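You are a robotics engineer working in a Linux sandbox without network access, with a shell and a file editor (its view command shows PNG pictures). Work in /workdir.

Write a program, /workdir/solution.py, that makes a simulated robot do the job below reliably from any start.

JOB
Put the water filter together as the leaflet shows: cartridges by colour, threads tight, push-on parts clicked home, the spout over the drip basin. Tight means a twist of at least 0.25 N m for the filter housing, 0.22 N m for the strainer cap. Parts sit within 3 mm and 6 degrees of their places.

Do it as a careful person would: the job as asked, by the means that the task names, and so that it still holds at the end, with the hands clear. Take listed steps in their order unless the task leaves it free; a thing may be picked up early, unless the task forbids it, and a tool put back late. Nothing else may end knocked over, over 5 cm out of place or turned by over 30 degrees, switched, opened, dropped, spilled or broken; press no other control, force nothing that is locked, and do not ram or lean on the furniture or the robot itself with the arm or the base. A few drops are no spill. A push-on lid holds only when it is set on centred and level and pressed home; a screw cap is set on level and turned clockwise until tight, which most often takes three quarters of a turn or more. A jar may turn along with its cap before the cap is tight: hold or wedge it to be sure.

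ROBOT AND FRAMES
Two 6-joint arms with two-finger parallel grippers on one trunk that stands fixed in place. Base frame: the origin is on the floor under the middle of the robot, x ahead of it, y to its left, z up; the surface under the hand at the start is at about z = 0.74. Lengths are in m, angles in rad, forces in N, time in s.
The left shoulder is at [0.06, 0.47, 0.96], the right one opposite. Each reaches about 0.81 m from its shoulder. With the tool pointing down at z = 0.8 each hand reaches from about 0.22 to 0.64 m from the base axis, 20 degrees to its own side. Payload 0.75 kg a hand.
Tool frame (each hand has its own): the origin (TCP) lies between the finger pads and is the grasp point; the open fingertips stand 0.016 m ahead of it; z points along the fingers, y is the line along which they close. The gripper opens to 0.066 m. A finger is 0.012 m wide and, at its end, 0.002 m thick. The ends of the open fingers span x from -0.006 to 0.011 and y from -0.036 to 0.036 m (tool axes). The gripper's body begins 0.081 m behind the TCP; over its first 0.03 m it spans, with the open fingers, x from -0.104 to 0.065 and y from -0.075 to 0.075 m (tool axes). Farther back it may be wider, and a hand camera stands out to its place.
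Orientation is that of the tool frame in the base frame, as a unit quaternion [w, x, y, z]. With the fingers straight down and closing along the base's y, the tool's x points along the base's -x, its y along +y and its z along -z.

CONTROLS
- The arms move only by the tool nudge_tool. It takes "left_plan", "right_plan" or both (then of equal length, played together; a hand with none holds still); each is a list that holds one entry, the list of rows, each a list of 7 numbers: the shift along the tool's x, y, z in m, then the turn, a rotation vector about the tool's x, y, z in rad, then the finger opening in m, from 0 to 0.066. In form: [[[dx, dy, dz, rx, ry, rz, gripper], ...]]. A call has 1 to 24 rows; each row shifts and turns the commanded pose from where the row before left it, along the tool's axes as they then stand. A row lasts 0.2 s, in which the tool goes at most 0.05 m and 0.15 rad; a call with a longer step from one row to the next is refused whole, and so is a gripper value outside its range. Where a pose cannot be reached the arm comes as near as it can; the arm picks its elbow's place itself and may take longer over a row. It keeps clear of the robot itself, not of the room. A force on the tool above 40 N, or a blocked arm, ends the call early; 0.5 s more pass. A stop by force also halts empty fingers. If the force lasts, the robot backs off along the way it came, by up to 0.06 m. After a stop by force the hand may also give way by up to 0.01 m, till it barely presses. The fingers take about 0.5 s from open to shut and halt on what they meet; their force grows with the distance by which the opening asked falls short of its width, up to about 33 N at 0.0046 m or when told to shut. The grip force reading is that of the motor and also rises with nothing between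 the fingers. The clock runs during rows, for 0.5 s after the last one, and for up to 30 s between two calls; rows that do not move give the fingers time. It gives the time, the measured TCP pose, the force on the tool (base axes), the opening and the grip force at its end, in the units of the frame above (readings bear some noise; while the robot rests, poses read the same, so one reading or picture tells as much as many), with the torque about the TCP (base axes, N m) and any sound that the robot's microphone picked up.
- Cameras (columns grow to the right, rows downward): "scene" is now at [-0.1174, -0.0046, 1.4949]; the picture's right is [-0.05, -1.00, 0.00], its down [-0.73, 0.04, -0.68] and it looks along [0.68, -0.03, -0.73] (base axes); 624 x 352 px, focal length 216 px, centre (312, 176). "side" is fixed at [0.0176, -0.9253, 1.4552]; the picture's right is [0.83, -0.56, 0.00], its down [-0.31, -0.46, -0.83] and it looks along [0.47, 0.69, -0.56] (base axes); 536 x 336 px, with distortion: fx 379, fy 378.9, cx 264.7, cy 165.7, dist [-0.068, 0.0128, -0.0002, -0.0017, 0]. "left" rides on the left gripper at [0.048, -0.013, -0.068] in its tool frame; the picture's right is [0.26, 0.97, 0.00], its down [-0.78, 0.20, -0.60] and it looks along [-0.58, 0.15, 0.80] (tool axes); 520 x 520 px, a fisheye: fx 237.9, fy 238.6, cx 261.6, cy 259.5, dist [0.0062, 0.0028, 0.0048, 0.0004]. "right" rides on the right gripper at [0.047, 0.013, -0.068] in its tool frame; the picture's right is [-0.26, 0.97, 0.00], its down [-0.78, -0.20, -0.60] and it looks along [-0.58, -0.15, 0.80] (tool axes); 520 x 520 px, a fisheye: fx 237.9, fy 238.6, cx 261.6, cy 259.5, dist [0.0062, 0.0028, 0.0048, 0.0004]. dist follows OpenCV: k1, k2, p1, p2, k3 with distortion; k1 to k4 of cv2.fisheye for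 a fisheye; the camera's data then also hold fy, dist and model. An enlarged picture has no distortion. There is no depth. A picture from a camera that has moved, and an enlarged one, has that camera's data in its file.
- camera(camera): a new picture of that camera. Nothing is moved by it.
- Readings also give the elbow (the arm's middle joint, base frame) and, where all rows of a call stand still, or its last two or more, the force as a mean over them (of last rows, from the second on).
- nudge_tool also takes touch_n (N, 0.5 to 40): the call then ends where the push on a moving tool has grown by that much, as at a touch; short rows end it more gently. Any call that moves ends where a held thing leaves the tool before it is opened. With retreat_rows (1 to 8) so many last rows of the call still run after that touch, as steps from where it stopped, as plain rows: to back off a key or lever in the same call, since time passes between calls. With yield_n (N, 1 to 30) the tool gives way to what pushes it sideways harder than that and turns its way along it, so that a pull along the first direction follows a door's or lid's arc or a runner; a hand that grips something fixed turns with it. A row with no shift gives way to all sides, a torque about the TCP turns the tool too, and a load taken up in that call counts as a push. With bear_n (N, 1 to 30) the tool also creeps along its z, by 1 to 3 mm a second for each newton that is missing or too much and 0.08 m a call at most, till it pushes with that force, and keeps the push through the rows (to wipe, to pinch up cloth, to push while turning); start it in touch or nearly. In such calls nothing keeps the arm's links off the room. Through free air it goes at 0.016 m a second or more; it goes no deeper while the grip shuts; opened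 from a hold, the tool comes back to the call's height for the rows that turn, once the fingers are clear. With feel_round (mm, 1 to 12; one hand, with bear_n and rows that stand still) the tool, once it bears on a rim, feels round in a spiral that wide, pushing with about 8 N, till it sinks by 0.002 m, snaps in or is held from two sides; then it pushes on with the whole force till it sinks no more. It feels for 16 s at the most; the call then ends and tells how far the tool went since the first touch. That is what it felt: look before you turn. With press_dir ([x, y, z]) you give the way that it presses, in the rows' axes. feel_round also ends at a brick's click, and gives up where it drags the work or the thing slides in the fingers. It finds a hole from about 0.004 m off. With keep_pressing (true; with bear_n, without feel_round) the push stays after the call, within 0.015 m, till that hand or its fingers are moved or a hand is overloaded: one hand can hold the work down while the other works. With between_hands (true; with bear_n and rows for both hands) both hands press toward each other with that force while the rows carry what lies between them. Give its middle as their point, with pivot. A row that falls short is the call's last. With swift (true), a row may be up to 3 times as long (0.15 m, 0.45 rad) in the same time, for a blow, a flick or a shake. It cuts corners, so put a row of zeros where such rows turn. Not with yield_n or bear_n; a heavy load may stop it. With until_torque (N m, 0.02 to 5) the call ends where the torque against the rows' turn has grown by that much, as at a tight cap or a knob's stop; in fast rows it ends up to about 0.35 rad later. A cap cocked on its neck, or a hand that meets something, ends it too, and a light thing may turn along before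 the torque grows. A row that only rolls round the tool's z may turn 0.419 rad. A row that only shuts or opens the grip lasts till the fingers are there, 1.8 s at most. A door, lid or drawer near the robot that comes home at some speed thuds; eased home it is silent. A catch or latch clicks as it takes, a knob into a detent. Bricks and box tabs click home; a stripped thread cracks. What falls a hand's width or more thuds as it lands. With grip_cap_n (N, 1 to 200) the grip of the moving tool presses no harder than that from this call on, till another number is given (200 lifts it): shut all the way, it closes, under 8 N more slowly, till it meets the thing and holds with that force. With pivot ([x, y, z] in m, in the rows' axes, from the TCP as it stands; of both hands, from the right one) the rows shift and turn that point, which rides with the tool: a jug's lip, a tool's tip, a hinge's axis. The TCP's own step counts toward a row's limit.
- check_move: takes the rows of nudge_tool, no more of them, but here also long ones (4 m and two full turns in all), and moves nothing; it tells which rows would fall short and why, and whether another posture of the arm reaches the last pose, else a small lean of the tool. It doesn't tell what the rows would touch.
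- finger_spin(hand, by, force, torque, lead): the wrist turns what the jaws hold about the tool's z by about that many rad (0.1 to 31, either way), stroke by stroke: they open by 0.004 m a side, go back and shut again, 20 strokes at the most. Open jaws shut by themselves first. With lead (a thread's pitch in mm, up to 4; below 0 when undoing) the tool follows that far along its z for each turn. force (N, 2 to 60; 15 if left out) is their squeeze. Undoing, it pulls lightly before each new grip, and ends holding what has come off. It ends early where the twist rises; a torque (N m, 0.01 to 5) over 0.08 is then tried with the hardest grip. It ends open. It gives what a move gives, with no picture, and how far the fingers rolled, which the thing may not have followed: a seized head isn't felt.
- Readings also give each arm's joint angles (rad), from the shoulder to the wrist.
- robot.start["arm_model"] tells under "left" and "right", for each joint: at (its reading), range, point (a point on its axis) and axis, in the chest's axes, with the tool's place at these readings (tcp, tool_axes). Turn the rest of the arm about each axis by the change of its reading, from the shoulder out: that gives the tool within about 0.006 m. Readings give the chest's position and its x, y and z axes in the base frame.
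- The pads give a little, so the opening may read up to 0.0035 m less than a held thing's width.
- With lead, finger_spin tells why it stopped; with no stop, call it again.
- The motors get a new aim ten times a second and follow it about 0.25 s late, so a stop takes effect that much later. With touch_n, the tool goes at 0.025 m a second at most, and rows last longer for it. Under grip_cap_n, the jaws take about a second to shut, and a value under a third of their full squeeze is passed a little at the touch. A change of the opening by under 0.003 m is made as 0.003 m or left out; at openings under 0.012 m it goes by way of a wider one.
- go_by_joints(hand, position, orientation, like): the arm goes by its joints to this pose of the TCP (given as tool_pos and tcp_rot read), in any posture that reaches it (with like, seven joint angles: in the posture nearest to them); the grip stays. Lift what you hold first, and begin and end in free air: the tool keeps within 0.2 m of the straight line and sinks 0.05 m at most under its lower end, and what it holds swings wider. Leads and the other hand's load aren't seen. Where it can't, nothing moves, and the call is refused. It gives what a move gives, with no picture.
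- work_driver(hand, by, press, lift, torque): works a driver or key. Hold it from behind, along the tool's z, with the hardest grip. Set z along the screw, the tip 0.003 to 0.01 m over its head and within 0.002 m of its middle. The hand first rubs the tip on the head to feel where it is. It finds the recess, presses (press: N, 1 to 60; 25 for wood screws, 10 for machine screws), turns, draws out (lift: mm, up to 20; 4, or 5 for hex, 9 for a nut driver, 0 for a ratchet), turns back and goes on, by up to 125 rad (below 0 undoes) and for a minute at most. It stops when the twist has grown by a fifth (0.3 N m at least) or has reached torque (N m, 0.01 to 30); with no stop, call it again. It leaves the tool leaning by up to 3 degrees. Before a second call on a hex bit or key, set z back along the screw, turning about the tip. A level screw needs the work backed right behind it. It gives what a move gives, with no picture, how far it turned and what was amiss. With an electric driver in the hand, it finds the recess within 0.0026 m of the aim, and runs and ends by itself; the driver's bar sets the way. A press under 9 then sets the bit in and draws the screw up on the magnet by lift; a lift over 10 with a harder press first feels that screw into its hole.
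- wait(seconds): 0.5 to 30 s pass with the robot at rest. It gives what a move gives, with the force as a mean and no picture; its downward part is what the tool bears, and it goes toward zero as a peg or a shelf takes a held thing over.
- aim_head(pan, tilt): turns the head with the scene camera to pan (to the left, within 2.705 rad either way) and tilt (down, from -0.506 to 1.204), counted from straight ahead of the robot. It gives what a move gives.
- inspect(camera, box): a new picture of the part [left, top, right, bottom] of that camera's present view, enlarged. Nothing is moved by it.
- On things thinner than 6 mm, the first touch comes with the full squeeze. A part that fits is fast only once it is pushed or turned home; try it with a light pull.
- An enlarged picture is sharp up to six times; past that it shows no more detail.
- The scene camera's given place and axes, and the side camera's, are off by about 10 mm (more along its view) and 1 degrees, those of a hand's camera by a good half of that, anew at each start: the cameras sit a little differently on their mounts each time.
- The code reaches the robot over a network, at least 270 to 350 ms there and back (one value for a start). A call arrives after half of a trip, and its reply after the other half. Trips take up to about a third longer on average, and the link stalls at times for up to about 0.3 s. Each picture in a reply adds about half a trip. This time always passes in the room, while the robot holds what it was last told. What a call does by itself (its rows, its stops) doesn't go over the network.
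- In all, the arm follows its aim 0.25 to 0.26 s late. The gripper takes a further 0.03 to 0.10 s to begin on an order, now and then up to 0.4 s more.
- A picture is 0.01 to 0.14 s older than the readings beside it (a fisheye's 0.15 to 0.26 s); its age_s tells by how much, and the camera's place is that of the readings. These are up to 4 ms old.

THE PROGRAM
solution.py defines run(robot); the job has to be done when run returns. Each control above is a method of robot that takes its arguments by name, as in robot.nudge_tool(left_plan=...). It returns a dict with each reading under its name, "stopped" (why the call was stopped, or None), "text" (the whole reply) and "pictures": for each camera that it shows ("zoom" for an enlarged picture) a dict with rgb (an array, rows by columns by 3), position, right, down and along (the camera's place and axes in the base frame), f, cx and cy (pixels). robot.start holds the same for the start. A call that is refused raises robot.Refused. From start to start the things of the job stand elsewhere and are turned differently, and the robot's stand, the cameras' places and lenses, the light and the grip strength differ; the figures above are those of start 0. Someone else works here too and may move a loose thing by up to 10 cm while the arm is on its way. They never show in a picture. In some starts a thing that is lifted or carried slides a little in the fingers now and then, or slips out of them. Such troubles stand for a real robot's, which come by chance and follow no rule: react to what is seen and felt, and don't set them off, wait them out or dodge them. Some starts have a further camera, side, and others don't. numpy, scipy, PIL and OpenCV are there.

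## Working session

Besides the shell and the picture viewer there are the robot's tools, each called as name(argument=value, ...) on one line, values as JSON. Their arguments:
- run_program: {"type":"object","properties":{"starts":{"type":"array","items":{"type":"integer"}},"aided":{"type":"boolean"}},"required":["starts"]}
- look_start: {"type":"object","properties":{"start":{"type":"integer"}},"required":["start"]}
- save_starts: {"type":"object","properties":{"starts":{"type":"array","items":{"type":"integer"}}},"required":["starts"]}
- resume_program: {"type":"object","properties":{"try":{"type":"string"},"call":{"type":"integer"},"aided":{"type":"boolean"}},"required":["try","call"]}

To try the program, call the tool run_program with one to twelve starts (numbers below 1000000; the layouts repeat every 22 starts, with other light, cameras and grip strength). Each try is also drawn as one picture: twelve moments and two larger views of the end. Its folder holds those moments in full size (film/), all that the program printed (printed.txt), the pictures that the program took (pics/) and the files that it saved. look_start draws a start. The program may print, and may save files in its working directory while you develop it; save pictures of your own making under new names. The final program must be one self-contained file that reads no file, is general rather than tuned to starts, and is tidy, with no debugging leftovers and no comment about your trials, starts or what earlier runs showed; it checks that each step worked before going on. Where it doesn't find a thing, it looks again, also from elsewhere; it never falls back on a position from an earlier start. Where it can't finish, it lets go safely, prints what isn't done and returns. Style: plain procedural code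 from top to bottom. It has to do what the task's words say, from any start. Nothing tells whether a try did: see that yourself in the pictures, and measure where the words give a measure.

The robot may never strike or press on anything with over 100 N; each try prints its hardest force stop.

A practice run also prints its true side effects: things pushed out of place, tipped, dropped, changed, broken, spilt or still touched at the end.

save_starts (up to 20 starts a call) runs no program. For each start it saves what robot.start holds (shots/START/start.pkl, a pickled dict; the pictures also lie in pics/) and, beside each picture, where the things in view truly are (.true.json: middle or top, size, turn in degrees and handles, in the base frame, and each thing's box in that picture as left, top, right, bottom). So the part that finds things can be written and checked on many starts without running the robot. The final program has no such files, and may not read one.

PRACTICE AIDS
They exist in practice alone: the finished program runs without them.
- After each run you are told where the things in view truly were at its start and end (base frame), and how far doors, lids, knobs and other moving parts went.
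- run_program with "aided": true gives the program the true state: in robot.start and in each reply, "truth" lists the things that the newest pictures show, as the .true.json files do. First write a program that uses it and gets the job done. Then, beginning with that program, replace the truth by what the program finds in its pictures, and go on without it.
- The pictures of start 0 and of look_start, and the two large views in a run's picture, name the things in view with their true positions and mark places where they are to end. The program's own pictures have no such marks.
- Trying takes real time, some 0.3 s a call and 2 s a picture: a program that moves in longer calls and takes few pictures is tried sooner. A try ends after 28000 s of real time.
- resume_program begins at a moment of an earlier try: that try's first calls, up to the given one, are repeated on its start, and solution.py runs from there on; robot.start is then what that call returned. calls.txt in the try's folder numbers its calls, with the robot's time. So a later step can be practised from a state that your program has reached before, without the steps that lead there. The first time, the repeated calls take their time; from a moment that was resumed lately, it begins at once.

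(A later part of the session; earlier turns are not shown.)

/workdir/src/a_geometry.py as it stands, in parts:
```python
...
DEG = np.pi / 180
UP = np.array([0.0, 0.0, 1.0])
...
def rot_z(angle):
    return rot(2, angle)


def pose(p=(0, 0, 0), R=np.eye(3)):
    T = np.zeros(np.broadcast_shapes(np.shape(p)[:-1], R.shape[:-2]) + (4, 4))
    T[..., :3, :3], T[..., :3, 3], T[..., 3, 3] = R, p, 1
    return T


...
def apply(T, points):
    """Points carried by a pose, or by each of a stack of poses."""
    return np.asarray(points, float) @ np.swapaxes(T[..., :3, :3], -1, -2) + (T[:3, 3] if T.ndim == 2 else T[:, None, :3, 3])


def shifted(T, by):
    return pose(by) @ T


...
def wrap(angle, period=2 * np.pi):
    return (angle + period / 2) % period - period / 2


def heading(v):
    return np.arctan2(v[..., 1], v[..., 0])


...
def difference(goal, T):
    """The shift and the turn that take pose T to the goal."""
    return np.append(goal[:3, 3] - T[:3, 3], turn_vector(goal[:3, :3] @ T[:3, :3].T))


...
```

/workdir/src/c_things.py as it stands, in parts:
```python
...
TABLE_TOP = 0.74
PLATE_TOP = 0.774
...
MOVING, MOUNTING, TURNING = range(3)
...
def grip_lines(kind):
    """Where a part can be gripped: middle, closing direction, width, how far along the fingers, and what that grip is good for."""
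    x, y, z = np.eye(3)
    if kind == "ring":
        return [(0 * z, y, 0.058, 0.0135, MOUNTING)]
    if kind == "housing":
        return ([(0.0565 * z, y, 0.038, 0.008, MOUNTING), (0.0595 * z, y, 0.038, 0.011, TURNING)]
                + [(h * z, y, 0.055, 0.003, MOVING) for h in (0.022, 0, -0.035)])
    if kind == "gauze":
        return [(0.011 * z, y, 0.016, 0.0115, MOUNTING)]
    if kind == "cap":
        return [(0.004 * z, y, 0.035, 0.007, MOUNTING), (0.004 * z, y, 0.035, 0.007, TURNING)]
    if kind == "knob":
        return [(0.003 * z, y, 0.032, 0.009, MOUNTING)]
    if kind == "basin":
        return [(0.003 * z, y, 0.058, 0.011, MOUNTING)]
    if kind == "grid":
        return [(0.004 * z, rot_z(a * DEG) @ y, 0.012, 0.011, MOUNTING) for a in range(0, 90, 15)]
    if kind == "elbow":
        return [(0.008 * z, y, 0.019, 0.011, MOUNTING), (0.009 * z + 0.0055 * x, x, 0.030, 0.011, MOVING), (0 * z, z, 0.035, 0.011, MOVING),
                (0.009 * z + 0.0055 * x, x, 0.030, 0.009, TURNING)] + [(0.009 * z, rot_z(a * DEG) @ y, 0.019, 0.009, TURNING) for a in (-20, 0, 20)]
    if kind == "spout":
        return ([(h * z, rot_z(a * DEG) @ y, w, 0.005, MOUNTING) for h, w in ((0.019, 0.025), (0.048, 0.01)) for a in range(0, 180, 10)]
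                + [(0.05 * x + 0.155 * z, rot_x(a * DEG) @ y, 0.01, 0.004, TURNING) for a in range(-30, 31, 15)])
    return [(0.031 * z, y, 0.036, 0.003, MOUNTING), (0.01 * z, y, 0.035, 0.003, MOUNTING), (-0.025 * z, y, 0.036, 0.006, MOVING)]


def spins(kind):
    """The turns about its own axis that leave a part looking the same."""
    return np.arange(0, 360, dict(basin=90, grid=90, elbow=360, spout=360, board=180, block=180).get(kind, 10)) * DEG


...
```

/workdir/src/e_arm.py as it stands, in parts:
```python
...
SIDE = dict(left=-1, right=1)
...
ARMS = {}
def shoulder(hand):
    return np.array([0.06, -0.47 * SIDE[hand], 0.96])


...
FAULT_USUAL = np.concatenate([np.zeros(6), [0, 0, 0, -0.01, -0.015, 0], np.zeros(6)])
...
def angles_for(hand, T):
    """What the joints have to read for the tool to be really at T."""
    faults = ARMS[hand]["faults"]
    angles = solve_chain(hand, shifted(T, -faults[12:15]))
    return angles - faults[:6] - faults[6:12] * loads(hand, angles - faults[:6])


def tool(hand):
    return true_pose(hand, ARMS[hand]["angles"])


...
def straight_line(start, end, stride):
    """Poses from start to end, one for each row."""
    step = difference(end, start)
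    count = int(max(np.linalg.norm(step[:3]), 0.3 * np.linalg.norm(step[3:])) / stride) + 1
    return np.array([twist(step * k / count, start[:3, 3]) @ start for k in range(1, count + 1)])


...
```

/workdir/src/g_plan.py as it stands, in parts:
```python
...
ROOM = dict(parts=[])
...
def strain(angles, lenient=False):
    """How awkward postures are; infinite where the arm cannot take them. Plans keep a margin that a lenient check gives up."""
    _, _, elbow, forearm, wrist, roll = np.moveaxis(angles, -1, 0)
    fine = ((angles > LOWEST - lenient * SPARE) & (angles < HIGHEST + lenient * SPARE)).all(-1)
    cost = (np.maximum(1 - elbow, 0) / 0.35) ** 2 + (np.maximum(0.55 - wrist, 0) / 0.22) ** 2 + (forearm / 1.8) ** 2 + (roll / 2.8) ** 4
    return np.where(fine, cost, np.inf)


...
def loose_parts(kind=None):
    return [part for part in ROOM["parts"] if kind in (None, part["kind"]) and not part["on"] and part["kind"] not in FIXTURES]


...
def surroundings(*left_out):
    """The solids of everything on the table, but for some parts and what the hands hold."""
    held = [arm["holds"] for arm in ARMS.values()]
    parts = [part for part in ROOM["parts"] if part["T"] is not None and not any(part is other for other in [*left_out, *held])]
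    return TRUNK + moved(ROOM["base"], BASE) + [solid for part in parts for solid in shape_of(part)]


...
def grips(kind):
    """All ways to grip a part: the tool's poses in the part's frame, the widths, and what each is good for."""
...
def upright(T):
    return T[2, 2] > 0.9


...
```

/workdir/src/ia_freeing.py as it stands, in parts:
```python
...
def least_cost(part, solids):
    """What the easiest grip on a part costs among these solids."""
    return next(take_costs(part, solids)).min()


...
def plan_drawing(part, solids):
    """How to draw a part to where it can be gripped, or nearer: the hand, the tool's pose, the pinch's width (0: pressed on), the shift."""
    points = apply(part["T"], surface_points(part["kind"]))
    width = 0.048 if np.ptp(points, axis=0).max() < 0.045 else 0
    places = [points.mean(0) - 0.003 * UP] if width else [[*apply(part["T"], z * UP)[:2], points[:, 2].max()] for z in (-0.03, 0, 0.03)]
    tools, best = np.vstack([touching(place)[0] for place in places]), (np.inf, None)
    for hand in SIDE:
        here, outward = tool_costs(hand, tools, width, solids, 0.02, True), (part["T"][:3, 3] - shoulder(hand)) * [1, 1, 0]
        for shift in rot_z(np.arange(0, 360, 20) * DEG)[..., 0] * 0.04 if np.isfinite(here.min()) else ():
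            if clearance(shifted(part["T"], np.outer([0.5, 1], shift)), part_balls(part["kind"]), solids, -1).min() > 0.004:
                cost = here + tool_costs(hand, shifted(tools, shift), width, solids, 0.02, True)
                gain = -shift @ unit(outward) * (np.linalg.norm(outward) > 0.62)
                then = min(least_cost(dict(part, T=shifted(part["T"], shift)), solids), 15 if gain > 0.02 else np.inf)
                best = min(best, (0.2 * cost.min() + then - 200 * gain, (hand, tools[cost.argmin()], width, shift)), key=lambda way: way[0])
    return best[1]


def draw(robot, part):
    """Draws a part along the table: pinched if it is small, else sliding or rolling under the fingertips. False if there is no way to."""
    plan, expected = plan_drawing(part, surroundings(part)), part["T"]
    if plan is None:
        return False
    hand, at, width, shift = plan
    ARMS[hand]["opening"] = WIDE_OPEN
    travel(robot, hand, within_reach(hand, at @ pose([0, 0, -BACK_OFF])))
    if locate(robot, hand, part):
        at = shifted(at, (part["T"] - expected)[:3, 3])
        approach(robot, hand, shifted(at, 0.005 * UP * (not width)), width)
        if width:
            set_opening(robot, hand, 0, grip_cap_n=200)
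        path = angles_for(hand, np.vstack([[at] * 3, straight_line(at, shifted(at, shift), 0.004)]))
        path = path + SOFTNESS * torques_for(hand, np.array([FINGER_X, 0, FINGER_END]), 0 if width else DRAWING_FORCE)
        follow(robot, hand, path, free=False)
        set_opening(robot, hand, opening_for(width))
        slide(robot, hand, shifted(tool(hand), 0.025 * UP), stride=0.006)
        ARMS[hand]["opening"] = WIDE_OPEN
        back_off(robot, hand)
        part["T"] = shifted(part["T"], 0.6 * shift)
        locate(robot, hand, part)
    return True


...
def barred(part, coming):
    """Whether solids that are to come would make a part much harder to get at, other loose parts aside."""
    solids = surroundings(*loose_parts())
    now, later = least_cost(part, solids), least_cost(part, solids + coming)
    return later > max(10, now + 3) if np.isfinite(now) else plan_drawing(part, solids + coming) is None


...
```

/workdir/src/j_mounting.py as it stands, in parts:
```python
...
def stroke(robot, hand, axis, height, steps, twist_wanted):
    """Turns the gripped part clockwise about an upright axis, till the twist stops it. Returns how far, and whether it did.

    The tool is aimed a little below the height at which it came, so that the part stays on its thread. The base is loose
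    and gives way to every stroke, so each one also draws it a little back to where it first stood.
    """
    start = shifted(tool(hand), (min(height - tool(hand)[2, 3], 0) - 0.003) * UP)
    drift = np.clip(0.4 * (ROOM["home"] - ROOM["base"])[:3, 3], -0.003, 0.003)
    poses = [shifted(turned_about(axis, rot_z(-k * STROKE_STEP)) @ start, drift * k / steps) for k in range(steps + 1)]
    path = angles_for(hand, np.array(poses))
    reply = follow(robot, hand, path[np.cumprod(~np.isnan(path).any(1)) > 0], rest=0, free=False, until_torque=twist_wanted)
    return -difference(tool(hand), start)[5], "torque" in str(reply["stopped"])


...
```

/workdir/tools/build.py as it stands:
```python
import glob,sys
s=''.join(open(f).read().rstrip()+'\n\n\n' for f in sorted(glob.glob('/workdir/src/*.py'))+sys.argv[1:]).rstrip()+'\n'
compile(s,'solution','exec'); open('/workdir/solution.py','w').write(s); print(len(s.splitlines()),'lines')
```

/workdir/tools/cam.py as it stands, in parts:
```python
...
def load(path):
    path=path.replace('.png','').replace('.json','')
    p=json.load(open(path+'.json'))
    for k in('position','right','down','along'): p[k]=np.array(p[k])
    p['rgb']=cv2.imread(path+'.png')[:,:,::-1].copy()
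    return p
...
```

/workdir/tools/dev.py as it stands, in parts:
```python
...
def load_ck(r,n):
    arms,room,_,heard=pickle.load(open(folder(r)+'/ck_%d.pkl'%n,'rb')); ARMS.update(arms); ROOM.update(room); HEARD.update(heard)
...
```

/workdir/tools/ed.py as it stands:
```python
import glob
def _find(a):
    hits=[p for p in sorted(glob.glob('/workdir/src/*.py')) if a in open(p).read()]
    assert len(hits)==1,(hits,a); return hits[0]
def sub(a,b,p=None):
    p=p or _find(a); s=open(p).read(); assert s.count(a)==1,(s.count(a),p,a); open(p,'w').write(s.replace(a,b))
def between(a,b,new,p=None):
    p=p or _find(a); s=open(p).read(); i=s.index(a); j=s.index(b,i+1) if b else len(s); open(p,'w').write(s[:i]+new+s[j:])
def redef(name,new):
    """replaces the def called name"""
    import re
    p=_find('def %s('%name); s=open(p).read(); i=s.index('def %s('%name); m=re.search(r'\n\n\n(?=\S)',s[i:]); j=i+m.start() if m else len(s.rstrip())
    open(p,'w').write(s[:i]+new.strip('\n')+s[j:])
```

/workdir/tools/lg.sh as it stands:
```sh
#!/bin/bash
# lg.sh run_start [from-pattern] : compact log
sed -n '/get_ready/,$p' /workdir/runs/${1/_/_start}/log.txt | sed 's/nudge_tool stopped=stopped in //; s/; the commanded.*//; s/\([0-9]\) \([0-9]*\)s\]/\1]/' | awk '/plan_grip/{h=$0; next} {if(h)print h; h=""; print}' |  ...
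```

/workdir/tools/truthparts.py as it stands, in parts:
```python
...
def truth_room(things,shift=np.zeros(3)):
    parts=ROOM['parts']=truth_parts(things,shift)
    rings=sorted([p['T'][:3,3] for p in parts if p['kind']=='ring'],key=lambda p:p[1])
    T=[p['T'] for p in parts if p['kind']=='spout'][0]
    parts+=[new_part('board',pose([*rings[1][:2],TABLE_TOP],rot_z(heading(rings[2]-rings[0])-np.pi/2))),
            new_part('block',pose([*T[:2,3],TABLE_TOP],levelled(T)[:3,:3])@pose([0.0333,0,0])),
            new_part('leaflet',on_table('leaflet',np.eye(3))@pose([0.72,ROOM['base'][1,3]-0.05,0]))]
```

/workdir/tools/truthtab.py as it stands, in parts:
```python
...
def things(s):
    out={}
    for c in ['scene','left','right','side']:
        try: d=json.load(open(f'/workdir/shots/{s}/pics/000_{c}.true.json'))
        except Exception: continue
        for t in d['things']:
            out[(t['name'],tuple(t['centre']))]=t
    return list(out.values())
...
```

```bash
cd /workdir && python3 - <<'E'
exec(open('tools/ed.py').read())
sub("drift * k / steps) for k in range(steps + 1)]","drift * k / steps) for k in range(1, steps + 1)]")
sub("""    return -difference(tool(hand), start)[5], "torque" in str(reply["stopped"])""",
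"""    return -difference(tool(hand), start)[5], "torque" in str(reply["stopped"]) or ARMS[hand]["wrench"][5] > twist_wanted + 0.14""")
E
tools/lg.sh 026_145 170 | head -60; cat tools/dev.py; cat tools/plantest.py; ls runs/026_start145/*.pkl
```

```text
[51] get_ready True =====
[51] plan_grip ring (471 -481 757) right w58 7/32 via (330 30 742) c9.5
[60] take True gap 27.3 true 475 -482 798 t0 y-91
[73] put_down (329 33 742)
[73] plan_grip ring (329 33 742) left w58 22/-31 via None c2.7
[79] locate False (329 33 742) -> None
[79] take False gap 66.0 true 247 -2 742 t0 y-77
[87] survey 14s ring(244 1 741) housing(681 428 768)t89
[87] find_again ring (244 1 741)
[87] plan_grip ring (244 1 741) left w58 22/-60 via None c3.1
[98] push 4 F (-0 1 9) moved (0.1 -0.1 -0.2)
[100] take True gap 27.0 true 249 -6 781 t0 y-74
   [107] row 1 (left hand): the held thing left the tool
[108] slide HELD BACK (-2.7 -2.6 4.9)
[109] still_held LOST
[109] line_up NONE
[118] survey 14s ring(557 67 776) housing(681 429 768)t88
[118] find_again ring (557 67 776)
[122] seated True (-0.3 0.3 -0.4) t0.0 turn -90 true 558 65 776 t0 y18 bias (2.1 1.5 -0.1)
[122] mount_part ring True =====
[122] plan_grip ring (471 -326 759) right w58 30/-47 via None c2.9
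[132] take True gap 28.1 true 478 -326 799 t0 y-89
[150] lower 30/-2 c10 12.8 of 15 (0.7 2.5 25.3)(-0.7 1.0 20.6)(1.3 0.9 12.8) true 560 -19 789 t3 y-19
[154] see_grip (-0.1 -0.1 0.1)(0.1 3.9 -0.3)
[160] lower 33/-1 c7 2.6 of 15 (1.2 3.0 24.8)(-0.0 1.1 21.0)(1.1 0.1 2.6) 
[165] seated True (0.8 0.1 0.2) t0.0 turn -70 true 560 -20 776 t0 y-19 bias (-0.6 -0.2 -0.2)
[165] mount_part ring True =====
[165] plan_grip ring (471 -405 758) right w58 15/-36 via None c1.3
[175] take True gap 27.6 true 476 -405 798 t0 y-88
[185] lower 15/4 c3 12.9 of 15 (1.0 2.3 23.9)(-0.7 0.1 19.4)(0.5 -0.3 12.9) true 560 -105 789 t2 y-17
[195] lower 17/3 c7 3.8 of 15 (1.2 2.9 23.5)(0.9 0.5 22.5)(1.3 0.0 3.8) true 560 -105 781 t10 y-18
[200] seated True (0.2 -0.3 -0.3) t0.0 turn -70 true 559 -105 776 t0 y-17 bias (0.0 -0.7 0.5)
[200] mount_part ring True =====
[200] plan_grip sediment (555 225 784) left w36 30/-23 via None c0.7
[219] lower 29/0 c6 -0.2 of 20 (-1.5 3.9 34.3)(-1.5 0.2 28.5)(1.8 -0.4 -0.2) 
[224] seated True (1.0 -0.4 -0.9) t0.6 turn -10 true 559 65 833 t0 y137 bias (-0.7 0.7 0.3)
[224] mount_part sediment True =====
[224] plan_grip carbon (568 349 784) left w36 44/-86 via None c3.7
[241] lower 45/23 c3 -0.5 of 20 (-0.2 2.8 35.7)(-1.3 -0.9 27.6)(2.1 0.2 -0.5) 
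[246] seated True (0.4 -0.5 -0.6) t1.5 turn -81 true 559 -20 833 t0 y39 bias (-0.5 -0.3 -0.3)
[246] mount_part carbon True =====
[246] plan_grip membrane (675 41 784) NONE
[260] locate True (662 64 783) -> (674 44 783)
[260] draw membrane left 52/-10 w0 (-20 35) (675 41 784) true 676 40 784 t0 y-177 -> (674 44 783) true 676 40 784 t0 y-177
[260] plan_grip membrane (674 44 783) NONE
[272] locate True (656 58 783) -> (674 43 782)
[272] draw membrane left 52/-17 w0 (-31 26) (674 44 783) true 676 40 784 t0 y-177 -> (674 43 782) true 676 40 784 t0 y-177
[272] plan_grip membrane (674 43 782) NONE
[283] locate True (662 63 782) -> (674 43 782)
[283] draw membrane left 52/-17 w0 (-20 35) (674 43 782) true 676 40 784 t0 y-177 -> (674 43 782) true 676 40 784 t0 y-177
[283] plan_grip membrane (674 43 782) NONE
[295] locate True (662 63 783) -> (674 42 782)
[295] draw membrane left 52/-17 w0 (-20 35) (674 43 782) true 676 40 784 t0 y-177 -> (674 42 782) true 676 39 784 t0 y-177
[295] plan_grip membrane (674 42 782) NONE
[306] locate True (662 63 782) -> (674 42 782)
[306] draw membrane left 52/-17 w0 (-20 35) (674 42 782) true 676 39 784 t0 y-177 -> (674 42 782) true 676 39 784 t0 y-177
[306] plan_grip membrane (674 42 782) NONE
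[320] locate True (662 62 783) -> (674 42 782)
[320] draw membrane left 52/-17 w0 (-20 35) (674 42 782) true 676 39 784 t0 y-177 -> (674 42 782) true 676 39 784 t0 y-177
[320] plan_grip membrane (674 42 782) NONE
import glob,pickle,sys,os,json
_src=''.join(open(f).read()+'\n' for f in sorted(glob.glob('/workdir/src/*.py')))
exec(compile(_src,'built','exec'),globals())
np.set_printoptions(precision=4,suppress=True,linewidth=200)
def load_pic(path):
    path=path.replace('.png','').replace('.json','')
    p=json.load(open(path+'.json'))
    for k in('position','right','down','along'): p[k]=np.array(p[k])
    p['rgb']=cv2.imread(path+'.png')[:,:,::-1].copy()
    return p
def overlay(view,solids,others=(),scale=2,gain=1.3,crop=False,img=None,col=(0,255,0)):
    im=cv2.resize(np.uint8(np.clip(view['image']*gain,0,255)),None,fx=scale,fy=scale,interpolation=cv2.INTER_CUBIC) if img is None else img
    e=visible_edges(view,solids,list(others))
    for p,s in zip(e['pixels'],e['step']):
        q=(p+0.5)*scale-0.5
        cv2.circle(im,(int(round(q[0]*16)),int(round(q[1]*16))),12,col if not np.isnan(s[0]) else (255,0,255),-1,cv2.LINE_AA,4)
    if crop and len(e['pixels']):
        lo=np.maximum((e['pixels'].min(0)-15)*scale,0).astype(int); hi=((e['pixels'].max(0)+15)*scale).astype(int)
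        im=im[lo[1]:hi[1],lo[0]:hi[0]]
    return im
def sheet(ims,out,cols=3,size=None):
    if size: ims=[cv2.resize(i,None,fx=size/max(i.shape[:2]),fy=size/max(i.shape[:2]),interpolation=cv2.INTER_AREA) for i in ims]
    h=max(i.shape[0] for i in ims); w=max(i.shape[1] for i in ims); rows=(len(ims)+cols-1)//cols
    W=np.zeros((h*rows,w*cols,3),np.uint8)
    for k,i in enumerate(ims): W[(k//cols)*h:(k//cols)*h+i.shape[0],(k%cols)*w:(k%cols)*w+i.shape[1]]=i
    cv2.imwrite(out,W[:,:,::-1])
def folder(r): return '/workdir/runs/'+r.replace('_','_start')
_FC={}
def load_fits(r):
    if r not in _FC:
        _FC.clear(); _FC[r]=[]; f=open(folder(r)+'/fits.pkl','rb')
        while True:
            try: _FC[r].append(pickle.load(f))
            except Exception: break
    return _FC[r]
def load_fit(r,k):
    F=dict(load_fits(r)[k]); F['views']=[dict(make_view(load_pic(pic_of(r,v['tag'].split('_')[0]))),**v) for v in F['views']]; return F
def load_ck(r,n):
    arms,room,_,heard=pickle.load(open(folder(r)+'/ck_%d.pkl'%n,'rb')); ARMS.update(arms); ROOM.update(room); HEARD.update(heard)
sys.path.insert(0,'/workdir/tools'); from picmap import pic_of
def survey_view(r,first):
    """the mosaic of a survey whose first tile is this call; needs ROOM['scene_error']"""
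    return classify(mosaic([scene_view(load_pic(pic_of(r,first+k))) for k in range(6)]))
exec(open('/workdir/tools/dev.py').read()); exec(open('/workdir/tools/truthparts.py').read())
sys.path.insert(0,'tools'); from truthtab import things
import time
for h in SIDE: ARMS[h]=dict(faults=FAULT_USUAL,holds=None)
bases=pickle.load(open('/workdir/view/bases.pkl','rb'))
d=lambda hand,T:'%d/%d'%(np.arccos(-T[2,2])/DEG,wrap(heading(T[:3,2])-heading(T[:3,3]-shoulder(hand)))/DEG)+('' if T[2,0]<0.01 else '^')
def survey(robot): pass
def take(robot,hand,part,at,width):
    print('   shift',part['kind'],np.round(part['T'][:2,3],2),hand,d(hand,at),end=''); ARMS[hand]['part']=part; return True
def put_down(robot,hand,place):
    print(' to',np.round(place[:3,3],2)); ARMS[hand]['part']['T']=place
def draw(robot,part):
    t0=time.time(); p=plan_drawing(part,surroundings(part)); print('   draw',part['kind'],np.round(part['T'][:2,3],2),'NONE' if p is None else (p[0],d(p[0],p[1]),p[2],np.round(p[3][:2],3)),'%.0fs'%(time.time()-t0))
    if p is not None: part['T']=shifted(part['T'],p[3]*(1 if p[2] else 0.5))
    return p is not None
for s in map(int,sys.argv[2:]):
    ROOM['base']=pose([*bases[s][:2,3],PLATE_TOP],bases[s][:3,:3]); truth_room(things(s)); print('--- layout',s,np.round(ROOM['base'][:2,3],2),len(ROOM['parts']),flush=True)
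    for i,job in enumerate(ORDER):
        if not loose_parts(job[0]): print('missing',job[0]); continue
        t0=time.time()
        if i in (3,6): clear_the_way(None,ORDER[i:])
        part=easiest_part(None,job); line=job[0].ljust(9)+'%.2f,%.2f'%tuple(part['T'][:2,3]); worst=0
        for k in range(9):
            plan=plan_grip(part)
            if plan is None:
                if k<8 and free_up(None,part): continue
                line+=' NO PLAN'; worst=99; break
            hand,T,w,place,_=plan; c1=tool_costs(hand,T[None],w,surroundings(part),LIFT)[0]
            ARMS[hand].update(holds=part,grip=inv(T)@part['T'],width=w); rise=headroom(part) if place is None else LIFT
            goal=best_pose(hand,seatings(part) if place is None else [(place,0)],rise); T2=goal@inv(ARMS[hand]['grip']); c2=tool_costs(hand,T2[None],w,surroundings(),rise)[0]; ARMS[hand]['holds']=None
            line+=' | %s w%d %s (%.1f) > %s (%.1f)'%(hand[0],w*1e3,d(hand,T),c1,d(hand,T2),c2)+('' if place is None else ' @%.2f,%.2f'%tuple(place[:2,3])); worst=max(worst,c1,c2)
            part['T']=goal
            if place is None: break
        if worst==99: part['T']=seat_of(part)
        while len(spins(job[0]))==1 and abs(turn_left(part))>0.04:
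            p=widest_swing(part,turn_left(part)); line+=' swivel %d:'%(turn_left(part)/DEG)+('NONE' if p is None else '%d %s'%(len(p[2])-1,d(p[0],ROOM['base']@p[2][0])))
            if p is None: worst=99; break
            part['T']=ROOM['base']@p[2][-1]@inv(ROOM['base']@p[2][0])@part['T']
        part['T']=seat_of(part); part['on']=True
        if job[0] in THREADS:
            p=widest_swing(part,-144*DEG); line+=' swing '+('NONE' if p is None else '%s %d %s'%(p[0][0],8*(len(p[2])-1),d(p[0],ROOM['base']@p[2][0]))); worst=max(worst,99*(p is None or len(p[2])<6))
        if job[0] in CLICKED:
            p=pressing_pose(part); line+=' press '+('NONE' if p is None else p[0][0]+' '+d(p[0],ROOM['base']@p[1])); worst=max(worst,99*(p is None))
        if worst>float(sys.argv[1]) or job[0] in os.environ.get('SHOW',''): print(line,' %.0fs'%(time.time()-t0),flush=True)
runs/026_start145/calls.pkl
runs/026_start145/ck_122.pkl
runs/026_start145/ck_165.pkl
runs/026_start145/ck_200.pkl
runs/026_start145/ck_224.pkl
runs/026_start145/ck_246.pkl
runs/026_start145/ck_494.pkl
runs/026_start145/ck_51.pkl
runs/026_start145/fits.pkl
```

```bash
cd /workdir && cat > /tmp/t1.py <<'E'
exec(open('/workdir/tools/dev.py').read())
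d=lambda hand,T:'%d/%d'%(np.arccos(-T[2,2])/DEG,wrap(heading(T[:3,2])-heading(T[:3,3]-shoulder(hand)))/DEG)
for n in (51,200,224,246):
    load_ck('026_145',n)
    part=loose_parts('membrane')[0]
    print(n,part['T'][:3,3],'least',least_cost(part,surroundings(part)),'no loose',least_cost(part,surroundings(*loose_parts())))
    for hand in SIDE:
        tools,widths,uses=grips('membrane')
        T=part['T']@pose(R=rot_z(spins('membrane')))@tools[:,None]
        st=strain(angles_for(hand,T)); st2=strain(angles_for(hand,T),True)
        ok=np.isfinite(st)&(T[...,2,2]<-0.1); print(hand,ok.sum(),(np.isfinite(st2)&(T[...,2,2]<-0.1)).sum(), sorted(set(d(hand,t) for t in T[ok]))[:40])
print([(p['kind'],np.round(p['T'][:3,3]*1e3)) for p in ROOM['parts'] if p['T'] is not None])
E
python3 /tmp/t1.py; cat tools/truthtab.py | head -30; cat tools/topview.py | head -30
```

```text
51 [0.6746 0.0412 0.7836] least inf no loose inf
left 0 18 []
right 0 0 []
200 [0.6746 0.0412 0.7836] least inf no loose inf
left 0 18 []
right 0 0 []
224 [0.6746 0.0412 0.7836] least inf no loose inf
left 0 18 []
right 0 0 []
246 [0.6746 0.0412 0.7836] least inf no loose inf
left 0 18 []
right 0 0 []
[('leaflet', array([765., -90., 743.])), ('board', array([ 470., -404.,  738.])), ('block', array([ 660., -260.,  739.])), ('ring', array([556.,  67., 776.])), ('ring', array([ 555., -103.,  776.])), ('ring', array([556., -18., 776.])), ('sediment', array([557.,  67., 832.])), ('carbon', array([556., -19., 832.])), ('membrane', array([675.,  41., 784.])), ('housing', array([435., 280., 768.])), ('housing', array([715., 185., 805.])), ('housing', array([681., 429., 768.])), ('gauze', array([505., 321., 757.])), ('cap', array([484., 425., 754.])), ('knob', array([324., -74., 751.])), ('elbow', array([ 746., -279.,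  751.])), ('basin', array([ 620., -551.,  750.])), ('grid', array([ 284., -430.,  750.])), ('spout', array([ 663., -225.,  754.]))]
import json,glob,sys
def things(s):
    out={}
    for c in ['scene','left','right','side']:
        try: d=json.load(open(f'/workdir/shots/{s}/pics/000_{c}.true.json'))
        except Exception: continue
        for t in d['things']:
            out[(t['name'],tuple(t['centre']))]=t
    return list(out.values())
if __name__=='__main__':
    for s in map(int,sys.argv[1:]):
        print('---',s)
        for t in sorted(things(s),key=lambda t:t['name']):
            print('  %-20s'%t['name'],t['centre'],t['size'],t['yaw'],t['tilt'],t['foot_top_z'], {k:v for k,v in t.items() if k not in('name','centre','size','yaw','tilt','foot_top_z','box')} or '')
def topview(extra=(),k=520,label=''):
    im=np.full((int(0.78*k),int(1.5*k),3),255,np.uint8)
    px=lambda p:np.int32(np.stack([(0.75-p[...,1])*k,(0.93-p[...,0])*k],-1))
    for h in SIDE:
        for r in (0.65,0.73): cv2.circle(im,tuple(map(int,px(shoulder(h)))),int(r*k),(220,220,220),1)
    for s in sorted(list(surroundings())+list(extra),key=lambda s:s['T'][2,3]):
        pts=outline([s],s['T'][:3,3]+[0.01,0.01,5])[0]
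        if len(pts)<3: continue
        c=COLOURS[s['colour']]; c=(150,150,190) if np.isnan(c[0]) else tuple(min(int(x*1.3),235) for x in c)
        cv2.fillConvexPoly(im,cv2.convexHull(px(pts)),c); cv2.polylines(im,[cv2.convexHull(px(pts))],True,(0,0,0),1)
    cv2.putText(im,str(label),(5,20),0,0.6,(0,0,0),1); return im
```

```bash
cd /workdir && cat > tools/fartest.py <<'E'
exec(open('/workdir/tools/dev.py').read()); exec(open('/workdir/tools/truthparts.py').read())
sys.path.insert(0,'tools'); from truthtab import things
for h in SIDE: ARMS[h]=dict(faults=FAULT_USUAL,holds=None)
bases=pickle.load(open('/workdir/view/bases.pkl','rb'))
for s in map(int,sys.argv[1:]):
    ROOM['base']=pose([*bases[s][:2,3],PLATE_TOP],bases[s][:3,:3]); truth_room(things(s))
    for p in loose_parts():
        c=least_cost(p,surroundings(*loose_parts()))
        r=min(np.linalg.norm((p['T'][:3,3]-shoulder(h))[:2]) for h in SIDE)
        if c>12: print(s,p['kind'],np.round(p['T'][:3,3]*1e3),'up' if upright(p['T']) else 'lying','r %.3f cost %.1f'%(r,c),flush=True)
E
nproc; (python3 tools/fartest.py $(seq 0 9) & python3 tools/fartest.py $(seq 10 19) & python3 tools/fartest.py $(seq 20 29) & python3 tools/fartest.py $(seq 30 39); wait) 2>&1 | sort -n
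```

```text
2
                        ~~~~~^^^
                        ~~~~~^^^
    ROOM['base']=pose([*bases[s][:2,3],PLATE_TOP],bases[s][:3,:3]); truth_room(things(s))
    ROOM['base']=pose([*bases[s][:2,3],PLATE_TOP],bases[s][:3,:3]); truth_room(things(s))
  File "/workdir/tools/fartest.py", line 6, in <module>
  File "/workdir/tools/fartest.py", line 6, in <module>
0 housing [801. 436. 769.] lying r 0.742 cost inf
KeyError: 22
KeyError: 30
Traceback (most recent call last):
Traceback (most recent call last):
2 elbow [718. 183. 750.] lying r 0.718 cost inf
5 elbow [747. 528. 750.] lying r 0.689 cost inf
```

```bash
cd /workdir && sed -i 's/bases\[s\]/bases[s%22]/g' tools/fartest.py && (python3 tools/fartest.py $(seq 10 24) & python3 tools/fartest.py $(seq 25 39); wait) 2>&1 | sort -n; python3 tools/truthtab.py 13 35 | grep -E "membrane|---"; cat tools/truthparts.py
```

```text
22 housing [801. 436. 769.] lying r 0.742 cost inf
24 elbow [718. 183. 750.] lying r 0.718 cost inf
27 elbow [747. 528. 750.] lying r 0.689 cost inf
--- 13
  membrane cartridge   [0.676, 0.04, 0.784] [0.036, 0.036, 0.088] -177.0 0 [0.74, 0.828] 
--- 35
  membrane cartridge   [0.676, 0.04, 0.784] [0.036, 0.036, 0.088] -177.0 0 [0.74, 0.828] 
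NAMES={'seal ring':'ring','sediment cartridge':'sediment','carbon cartridge':'carbon','membrane cartridge':'membrane','gauze strainer':'gauze','drip basin':'basin','drip grid':'grid','filter housing':'housing','strainer cap':'cap','inlet elbow':'elbow','tap knob':'knob','swan-neck spout':'spout'}
def new_part(kind,T): return dict(kind=kind,T=T,last=T,on=False,level=True,missed=[])
def truth_parts(things,shift=np.zeros(3)):
    out=[]
    for t in things:
        if t['name'] not in NAMES: continue
        k=NAMES[t['name']]; y=t['yaw']*DEG; R=rot_z(y)@rot_y(t['tilt']*DEG); p=np.array(t['centre'],float)
        if k=='elbow' and t['tilt']>45: R=rot_z(y-np.pi/2)@rot_y(t['tilt']*DEG)@rot_z(-np.pi/2)
        if k=='elbow': p=p-R@[0.0048,0,0]
        if k=='spout': R=rot_z(y-np.pi/2)@rot_y(t['tilt']*DEG); p=p-R@[0.0395,0,0.081]
        out.append(new_part(k,pose(p+shift,R)))
    return out
def truth_room(things,shift=np.zeros(3)):
    parts=ROOM['parts']=truth_parts(things,shift)
    rings=sorted([p['T'][:3,3] for p in parts if p['kind']=='ring'],key=lambda p:p[1])
    T=[p['T'] for p in parts if p['kind']=='spout'][0]
    parts+=[new_part('board',pose([*rings[1][:2],TABLE_TOP],rot_z(heading(rings[2]-rings[0])-np.pi/2))),
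            new_part('block',pose([*T[:2,3],TABLE_TOP],levelled(T)[:3,:3])@pose([0.0333,0,0])),
            new_part('leaflet',on_table('leaflet',np.eye(3))@pose([0.72,ROOM['base'][1,3]-0.05,0]))]
```

```bash
cd /workdir && python3 - <<'E'
exec(open('tools/ed.py').read())
sub("""    width = 0.048 if np.ptp(points, axis=0).max() < 0.045 else 0
    places = [points.mean(0) - 0.003 * UP] if width else [[*apply(part["T"], z * UP)[:2], points[:, 2].max()] for z in (-0.03, 0, 0.03)]
""","""    size, top = np.ptp(points, axis=0), points[:, 2].max()
    width = 0.048 if size.max() < 0.045 or size[2] > 0.07 and part["kind"] != "spout" else 0
    places = [[*points.mean(0)[:2], max(points[:, 2].mean() - 0.003, top - 0.016)]] if width else \\
        [[*apply(part["T"], z * UP)[:2], top] for z in (-0.03, 0, 0.03)]
""")
sub("""        path = angles_for(hand, np.vstack([[at] * 3, straight_line(at, shifted(at, shift), 0.004)]))
""","""        raised = shifted(at, 0.006 * UP * (at[2, 3] > TABLE_TOP + 0.07))
        path = angles_for(hand, np.vstack([[at, raised, raised], straight_line(raised, shifted(raised, shift), 0.004), [shifted(at, shift)] * 2]))
""")
sub("""    now, later = least_cost(part, solids), least_cost(part, solids + coming)
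    return later > max(10, now + 3) if np.isfinite(now) else plan_drawing(part, solids + coming) is None
""","""    now = least_cost(part, solids)
    return np.isinf(now) or least_cost(part, solids + coming) > max(10, now + 3)
""")
sub('''"""Whether solids that are to come would make a part much harder to get at, other loose parts aside."""''','''"""Whether a part can't be gripped as it is, or solids that are to come would make that much harder; other loose parts aside."""''')
sub("(-0.025 * z, y, 0.036, 0.006, MOVING)]","(-0.025 * z, y, 0.036, 0.006, MOVING),\n            (0.036 * z, y, 0.036, 0.011, MOVING)]")
E
cat > /tmp/t1.py <<'E'
exec(open('/workdir/tools/dev.py').read())
d=lambda hand,T:'%d/%d'%(np.arccos(-T[2,2])/DEG,wrap(heading(T[:3,2])-heading(T[:3,3]-shoulder(hand)))/DEG)
for n in (200,246):
    load_ck('026_145',n)
    part=loose_parts('membrane')[0]
    print(n,part['T'][:3,3],'least',least_cost(part,surroundings(part)),'no loose',least_cost(part,surroundings(*loose_parts())))
    p=plan_drawing(part,surroundings(part)); print(p and (p[0],d(p[0],p[1]),p[1][:3,3],p[2],p[3]))
    for dx in (0.01,0.02,0.03,0.04):
        q=dict(part,T=shifted(part['T'],[dx,0,0])); p=plan_drawing(q,surroundings(part)); print(dx,least_cost(q,surroundings(part)),p and (p[0],d(p[0],p[1]),p[1][:3,3],p[2],p[3]))
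E
python3 /tmp/t1.py
```

```text
200 [0.6746 0.0412 0.7836] least 3.8948479807123544 no loose 3.8948479807123544
('left', '52/12', array([0.6679, 0.0444, 0.8284]), 0.048, array([-0.0306,  0.0257,  0.    ]))
0.01 inf ('left', '59/12', array([0.6759, 0.0452, 0.8273]), 0.048, array([-0.0306,  0.0257,  0.    ]))
0.02 inf ('left', '67/-11', array([0.6866, 0.0496, 0.8259]), 0.048, array([-0.0306,  0.0257,  0.    ]))
0.03 inf None
0.04 inf None
246 [0.6746 0.0412 0.7836] least inf no loose inf
None
0.01 inf None
0.02 inf None
0.03 inf None
0.04 inf None
```

```bash
cd /workdir && python3 tools/build.py exp/devlog.py exp/trace.py && python3 -c "import ast;ast.parse(open('solution.py').read())"
```

```text
2464 lines
```

run_program(starts=[137,140,141,144,145,147], aided=true)

```text
start 137: the program ran to its end; ended at 1900 s after 905 calls; force stops 0; side effects: none; picture: runs/027_start137/film.png
truly, at the start (base frame, m): seal ring middle [0.484, -0.216, 0.759], turned -91.0 degrees; sediment cartridge middle [0.527, 0.419, 0.784], turned -171.0 degrees; seal ring middle [0.483, -0.294, 0.759], turned -91.0 degrees; carbon cartridge middle [0.443, 0.507, 0.784], turned -8.0 degrees; seal ring middle [0.482, -0.372, 0.759], turned -91.0 degrees; membrane cartridge middle [0.448, 0.289, 0.784], turned 113.0 degrees; gauze strainer middle [0.304, 0.447, 0.756], turned 135.0 degrees; drip basin middle [0.582, -0.228, 0.75], turned -68.0 degrees; drip grid middle [0.711, -0.419, 0.75], turned 13.0 degrees; filter housing middle [0.762, 0.335, 0.769], turned -169.0 degrees; filter housing middle [0.34, 0.313, 0.769], turned -85.0 degrees; filter housing middle [0.628, 0.387, 0.769], turned -117.0 degrees; strainer cap middle [0.353, 0.105,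 0.754], turned 105.0 degrees; inlet elbow middle [0.75, 0.524, 0.75], turned 130.0 degrees; tap knob middle [0.372, -0.177, 0.751], turned -134.0 degrees; swan-neck spout middle [0.676, -0.296, 0.835], turned 0.0 degrees
truly, at the end (base frame, m): seal ring middle [0.561, -0.004, 0.776], turned -34.0 degrees; sediment cartridge middle [0.561, 0.166, 0.833], turned 170.0 degrees; seal ring middle [0.56, 0.08, 0.776], turned -47.0 degrees; carbon cartridge middle [0.561, 0.081, 0.833], turned -8.0 degrees; seal ring middle [0.561, 0.164, 0.776], turned -23.0 degrees; membrane cartridge middle [0.561, -0.005, 0.833], turned 2.0 degrees; gauze strainer middle [0.475, 0.105, 0.79], turned -6.0 degrees; drip basin middle [0.491, -0.1, 0.784], turned -90.0 degrees; drip grid middle [0.492, -0.099, 0.795], turned 0.0 degrees; filter housing middle [0.56, 0.08, 0.843], turned 124.0 degrees; filter housing middle [0.56, -0.005, 0.843], turned 125.0 degrees; filter housing middle [0.561, 0.165, 0.843], turned 66.0 degrees; strainer cap middle [0.475, 0.105, 0.797], turned 83.0 degrees; inlet elbow middle [0.474, 0.19, 0.792], turned -87.0 degrees; tap knob middle [0.474, -0.005, 0.785], turned -85.0 degrees; swan-neck spout middle [0.539, -0.1, 0.855], turned -90.0 degrees

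start 140: the program ran to its end; ended at 1994 s after 954 calls; force stops 0; side effects: none; picture: runs/027_start140/film.png
truly, at the start (base frame, m): seal ring middle [0.438, -0.31, 0.759], turned -114.0 degrees; sediment cartridge middle [0.574, 0.299, 0.784], turned -91.0 degrees; seal ring middle [0.406, -0.381, 0.759], turned -114.0 degrees; carbon cartridge middle [0.463, 0.459, 0.784], turned 112.0 degrees; seal ring middle [0.374, -0.452, 0.759], turned -114.0 degrees; membrane cartridge middle [0.575, 0.241, 0.784], turned 107.0 degrees; gauze strainer middle [0.336, 0.219, 0.756], turned -169.0 degrees; drip basin middle [0.556, -0.279, 0.75], turned -82.0 degrees; drip grid middle [0.755, -0.499, 0.75], turned 84.0 degrees; filter housing middle [0.667, 0.164, 0.769], turned 89.0 degrees; filter housing middle [0.653, 0.478, 0.769], turned 127.0 degrees; filter housing middle [0.557, 0.404, 0.769], turned -61.0 degrees; strainer cap middle [0.505, 0.235, 0.754], turned 78.0 degrees; inlet elbow middle [0.394, 0.331, 0.75], turned -79.0 degrees; tap knob middle [0.292, -0.059, 0.751], turned -2.0 degrees; swan-neck spout middle [0.67, -0.359, 0.835], turned 4.0 degrees
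truly, at the end (base frame, m): seal ring middle [0.562, 0.111, 0.776], turned 22.0 degrees; sediment cartridge middle [0.562, 0.113, 0.833], turned -80.0 degrees; seal ring middle [0.563, 0.028, 0.776], turned -18.0 degrees; carbon cartridge middle [0.562, 0.028, 0.833], turned 23.0 degrees; seal ring middle [0.562, -0.056, 0.776], turned -17.0 degrees; membrane cartridge middle [0.562, -0.057, 0.833], turned 179.0 degrees; gauze strainer middle [0.476, 0.052, 0.79], turned 141.0 degrees; drip basin middle [0.493, -0.152, 0.784], turned -90.0 degrees; drip grid middle [0.493, -0.151, 0.795], turned -180.0 degrees; filter housing middle [0.562, 0.113, 0.843], turned -175.0 degrees; filter housing middle [0.562, 0.028, 0.843], turned -119.0 degrees; filter housing middle [0.562, -0.057, 0.843], turned -130.0 degrees; strainer cap middle [0.476, 0.053, 0.797], turned 66.0 degrees; inlet elbow middle [0.476, 0.138, 0.792], turned -90.0 degrees; tap knob middle [0.476, -0.057, 0.785], turned -22.0 degrees; swan-neck spout middle [0.54, -0.152, 0.855], turned -91.0 degrees

start 141: the program ran to its end; ended at 2123 s after 957 calls; force stops 0; side effects: none; picture: runs/027_start141/film.png
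truly, at the start (base frame, m): seal ring middle [0.36, -0.286, 0.759], turned -76.0 degrees; sediment cartridge middle [0.546, 0.216, 0.784], turned 145.0 degrees; seal ring middle [0.379, -0.362, 0.759], turned -76.0 degrees; carbon cartridge middle [0.545, 0.31, 0.784], turned 92.0 degrees; seal ring middle [0.397, -0.437, 0.759], turned -76.0 degrees; membrane cartridge middle [0.662, 0.115, 0.784], turned 101.0 degrees; gauze strainer middle [0.397, 0.172, 0.756], turned -114.0 degrees; drip basin middle [0.549, -0.318, 0.75], turned -114.0 degrees; drip grid middle [0.565, -0.457, 0.75], turned 171.0 degrees; filter housing middle [0.71, 0.332, 0.769], turned 72.0 degrees; filter housing middle [0.579, 0.546, 0.769], turned 89.0 degrees; filter housing middle [0.475, 0.419, 0.769], turned -1.0 degrees; strainer cap middle [0.395, -0.024, 0.754], turned -168.0 degrees; inlet elbow middle [0.487, 0.309, 0.75], turned -143.0 degrees; tap knob middle [0.351, -0.092, 0.751], turned 21.0 degrees; swan-neck spout middle [0.679, -0.368, 0.835], turned -10.0 degrees
truly, at the end (base frame, m): seal ring middle [0.562, -0.054, 0.776], turned -18.0 degrees; sediment cartridge middle [0.563, 0.115, 0.833], turned 135.0 degrees; seal ring middle [0.563, 0.03, 0.776], turned 172.0 degrees; carbon cartridge middle [0.563, 0.03, 0.833], turned 44.0 degrees; seal ring middle [0.563, 0.114, 0.776], turned 3.0 degrees; membrane cartridge middle [0.562, -0.055, 0.833], turned 161.0 degrees; gauze strainer middle [0.476, 0.055, 0.79], turned -125.0 degrees; drip basin middle [0.492, -0.149, 0.784], turned -90.0 degrees; drip grid middle [0.493, -0.149, 0.795], turned 90.0 degrees; filter housing middle [0.562, -0.055, 0.843], turned -83.0 degrees; filter housing middle [0.562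, 0.03, 0.843], turned 154.0 degrees; filter housing middle [0.562, 0.115, 0.843], turned 158.0 degrees; strainer cap middle [0.476, 0.055, 0.797], turned -166.0 degrees; inlet elbow middle [0.477, 0.14, 0.792], turned -91.0 degrees; tap knob middle [0.476, -0.055, 0.785], turned 9.0 degrees; swan-neck spout middle [0.54, -0.15, 0.855], turned -91.0 degrees

start 144: the program ran to its end; ended at 1756 s after 855 calls; force stops 0; side effects: none; picture: runs/027_start144/film.png
truly, at the start (base frame, m): seal ring middle [0.384, -0.27, 0.759], turned -119.0 degrees; sediment cartridge middle [0.675, 0.343, 0.784], turned -99.0 degrees; seal ring middle [0.346, -0.338, 0.759], turned -119.0 degrees; carbon cartridge middle [0.756, 0.307, 0.784], turned -161.0 degrees; seal ring middle [0.308, -0.406, 0.759], turned -119.0 degrees; membrane cartridge middle [0.587, 0.218, 0.784], turned -103.0 degrees; gauze strainer middle [0.399, 0.244, 0.756], turned 22.0 degrees; drip basin middle [0.618, -0.373, 0.75], turned -123.0 degrees; drip grid middle [0.736, -0.467, 0.75], turned 85.0 degrees; filter housing middle [0.607, 0.318, 0.769], turned 88.0 degrees; filter housing middle [0.342, 0.383, 0.769], turned -143.0 degrees; filter housing middle [0.647, 0.473, 0.769], turned 130.0 degrees; strainer cap middle [0.504, 0.255, 0.754], turned 177.0 degrees; inlet elbow middle [0.51, 0.382, 0.75], turned -40.0 degrees; tap knob middle [0.384, -0.132, 0.751], turned 100.0 degrees; swan-neck spout middle [0.751, -0.314, 0.835], turned -23.0 degrees
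truly, at the end (base frame, m): seal ring middle [0.56, 0.032, 0.776], turned 161.0 degrees; sediment cartridge middle [0.559, 0.117, 0.833], turned -119.0 degrees; seal ring middle [0.558, 0.116, 0.776], turned -48.0 degrees; carbon cartridge middle [0.56, 0.033, 0.833], turned -161.0 degrees; seal ring middle [0.56, -0.052, 0.776], turned -16.0 degrees; membrane cartridge middle [0.56, -0.052, 0.833], turned -43.0 degrees; gauze strainer middle [0.473, 0.056, 0.79], turned 62.0 degrees; drip basin middle [0.492, -0.149, 0.784], turned -179.0 degrees; drip grid middle [0.492, -0.148, 0.795], turned -180.0 degrees; filter housing middle [0.558, 0.117, 0.843], turned 120.0 degrees; filter housing middle [0.56, -0.053, 0.843], turned 165.0 degrees; filter housing middle [0.559, 0.032, 0.843], turned 125.0 degrees; strainer cap middle [0.473, 0.057, 0.797], turned 167.0 degrees; inlet elbow middle [0.472, 0.142, 0.792], turned -89.0 degrees; tap knob middle [0.474, -0.053, 0.785], turned 79.0 degrees; swan-neck spout middle [0.539, -0.147, 0.855], turned -90.0 degrees

start 145: the program ran to its end; ended at 2274 s after 1079 calls; force stops 0; side effects: none; picture: runs/027_start145/film.png
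truly, at the start (base frame, m): seal ring middle [0.475, -0.327, 0.759], turned -90.0 degrees; sediment cartridge middle [0.556, 0.224, 0.784], turned 128.0 degrees; seal ring middle [0.475, -0.405, 0.759], turned -90.0 degrees; carbon cartridge middle [0.568, 0.348, 0.784], turned -41.0 degrees; seal ring middle [0.475, -0.483, 0.759], turned -90.0 degrees; membrane cartridge middle [0.676, 0.04, 0.784], turned -177.0 degrees; gauze strainer middle [0.506, 0.319, 0.756], turned -42.0 degrees; drip basin middle [0.626, -0.553, 0.75], turned 101.0 degrees; drip grid middle [0.289, -0.434, 0.75], turned -113.0 degrees; filter housing middle [0.435, 0.279, 0.769], turned 101.0 degrees; filter housing middle [0.716, 0.185, 0.805], turned -50.0 degrees; filter housing middle [0.679, 0.427, 0.769], turned 142.0 degrees; strainer cap middle [0.483, 0.423, 0.754], turned -136.0 degrees; inlet elbow middle [0.667, 0.323, 0.75], turned 117.0 degrees; tap knob middle [0.327, -0.077, 0.751], turned -28.0 degrees; swan-neck spout middle [0.661, -0.269, 0.835], turned -4.0 degrees
truly, at the end (base frame, m): seal ring middle [0.566, -0.024, 0.776], turned -21.0 degrees; sediment cartridge middle [0.571, 0.062, 0.833], turned 135.0 degrees; seal ring middle [0.559, -0.108, 0.776], turned -20.0 degrees; carbon cartridge middle [0.565, -0.023, 0.833], turned 36.0 degrees; seal ring middle [0.569, 0.062, 0.776], turned -14.0 degrees; membrane cartridge middle [0.56, -0.108, 0.833], turned 28.0 degrees; gauze strainer middle [0.48, 0.007, 0.79], turned -105.0 degrees; drip basin middle [0.485, -0.198, 0.784], turned 87.0 degrees; drip grid middle [0.486, -0.198, 0.795], turned -93.0 degrees; filter housing middle [0.57, 0.061, 0.843], turned 150.0 degrees; filter housing middle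 [0.565, -0.023, 0.843], turned -79.0 degrees; filter housing middle [0.56, -0.108, 0.843], turned -165.0 degrees; strainer cap middle [0.48, 0.007, 0.797], turned -177.0 degrees; inlet elbow middle [0.486, 0.092, 0.792], turned -94.0 degrees; tap knob middle [0.474, -0.103, 0.785], turned -12.0 degrees; swan-neck spout middle [0.532, -0.203, 0.855], turned -92.0 degrees

start 147: the program ran to its end; ended at 2030 s after 930 calls; force stops 0; side effects: none; picture: runs/027_start147/film.png
truly, at the start (base frame, m): seal ring middle [0.487, -0.3, 0.759], turned -92.0 degrees; sediment cartridge middle [0.583, 0.228, 0.784], turned 94.0 degrees; seal ring middle [0.485, -0.378, 0.759], turned -92.0 degrees; carbon cartridge middle [0.454, 0.296, 0.784], turned 167.0 degrees; seal ring middle [0.482, -0.456, 0.759], turned -92.0 degrees; membrane cartridge middle [0.374, 0.208, 0.784], turned -105.0 degrees; gauze strainer middle [0.705, 0.298, 0.756], turned 84.0 degrees; drip basin middle [0.582, -0.31, 0.75], turned -94.0 degrees; drip grid middle [0.367, -0.461, 0.75], turned 42.0 degrees; filter housing middle [0.665, 0.147, 0.769], turned 86.0 degrees; filter housing middle [0.519, 0.482, 0.769], turned 171.0 degrees; filter housing middle [0.812, 0.384, 0.769], turned -176.0 degrees; strainer cap middle [0.586, 0.402, 0.754], turned 48.0 degrees; inlet elbow middle [0.414, 0.42, 0.75], turned 161.0 degrees; tap knob middle [0.66, -0.419, 0.751], turned -115.0 degrees; swan-neck spout middle [0.667, -0.314, 0.835], turned 2.0 degrees
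truly, at the end (base frame, m): seal ring middle [0.559, 0.032, 0.776], turned -23.0 degrees; sediment cartridge middle [0.558, 0.117, 0.833], turned 84.0 degrees; seal ring middle [0.56, -0.054, 0.776], turned -18.0 degrees; carbon cartridge middle [0.559, 0.032, 0.833], turned 106.0 degrees; seal ring middle [0.558, 0.116, 0.776], turned -41.0 degrees; membrane cartridge middle [0.56, -0.054, 0.833], turned 24.0 degrees; gauze strainer middle [0.472, 0.055, 0.79], turned 66.0 degrees; drip basin middle [0.489, -0.149, 0.784], turned -90.0 degrees; drip grid middle [0.489, -0.148, 0.795], turned 90.0 degrees; filter housing middle [0.559, -0.054, 0.843], turned 164.0 degrees; filter housing middle [0.558, 0.116, 0.843], turned 155.0 degrees; filter housing middle [0.558, 0.031, 0.843], turned 176.0 degrees; strainer cap middle [0.472, 0.056, 0.797], turned -3.0 degrees; inlet elbow middle [0.471, 0.141, 0.792], turned -88.0 degrees; tap knob middle [0.473, -0.054, 0.785], turned -76.0 degrees; swan-neck spout middle [0.538, -0.149, 0.855], turned -90.0 degrees
```

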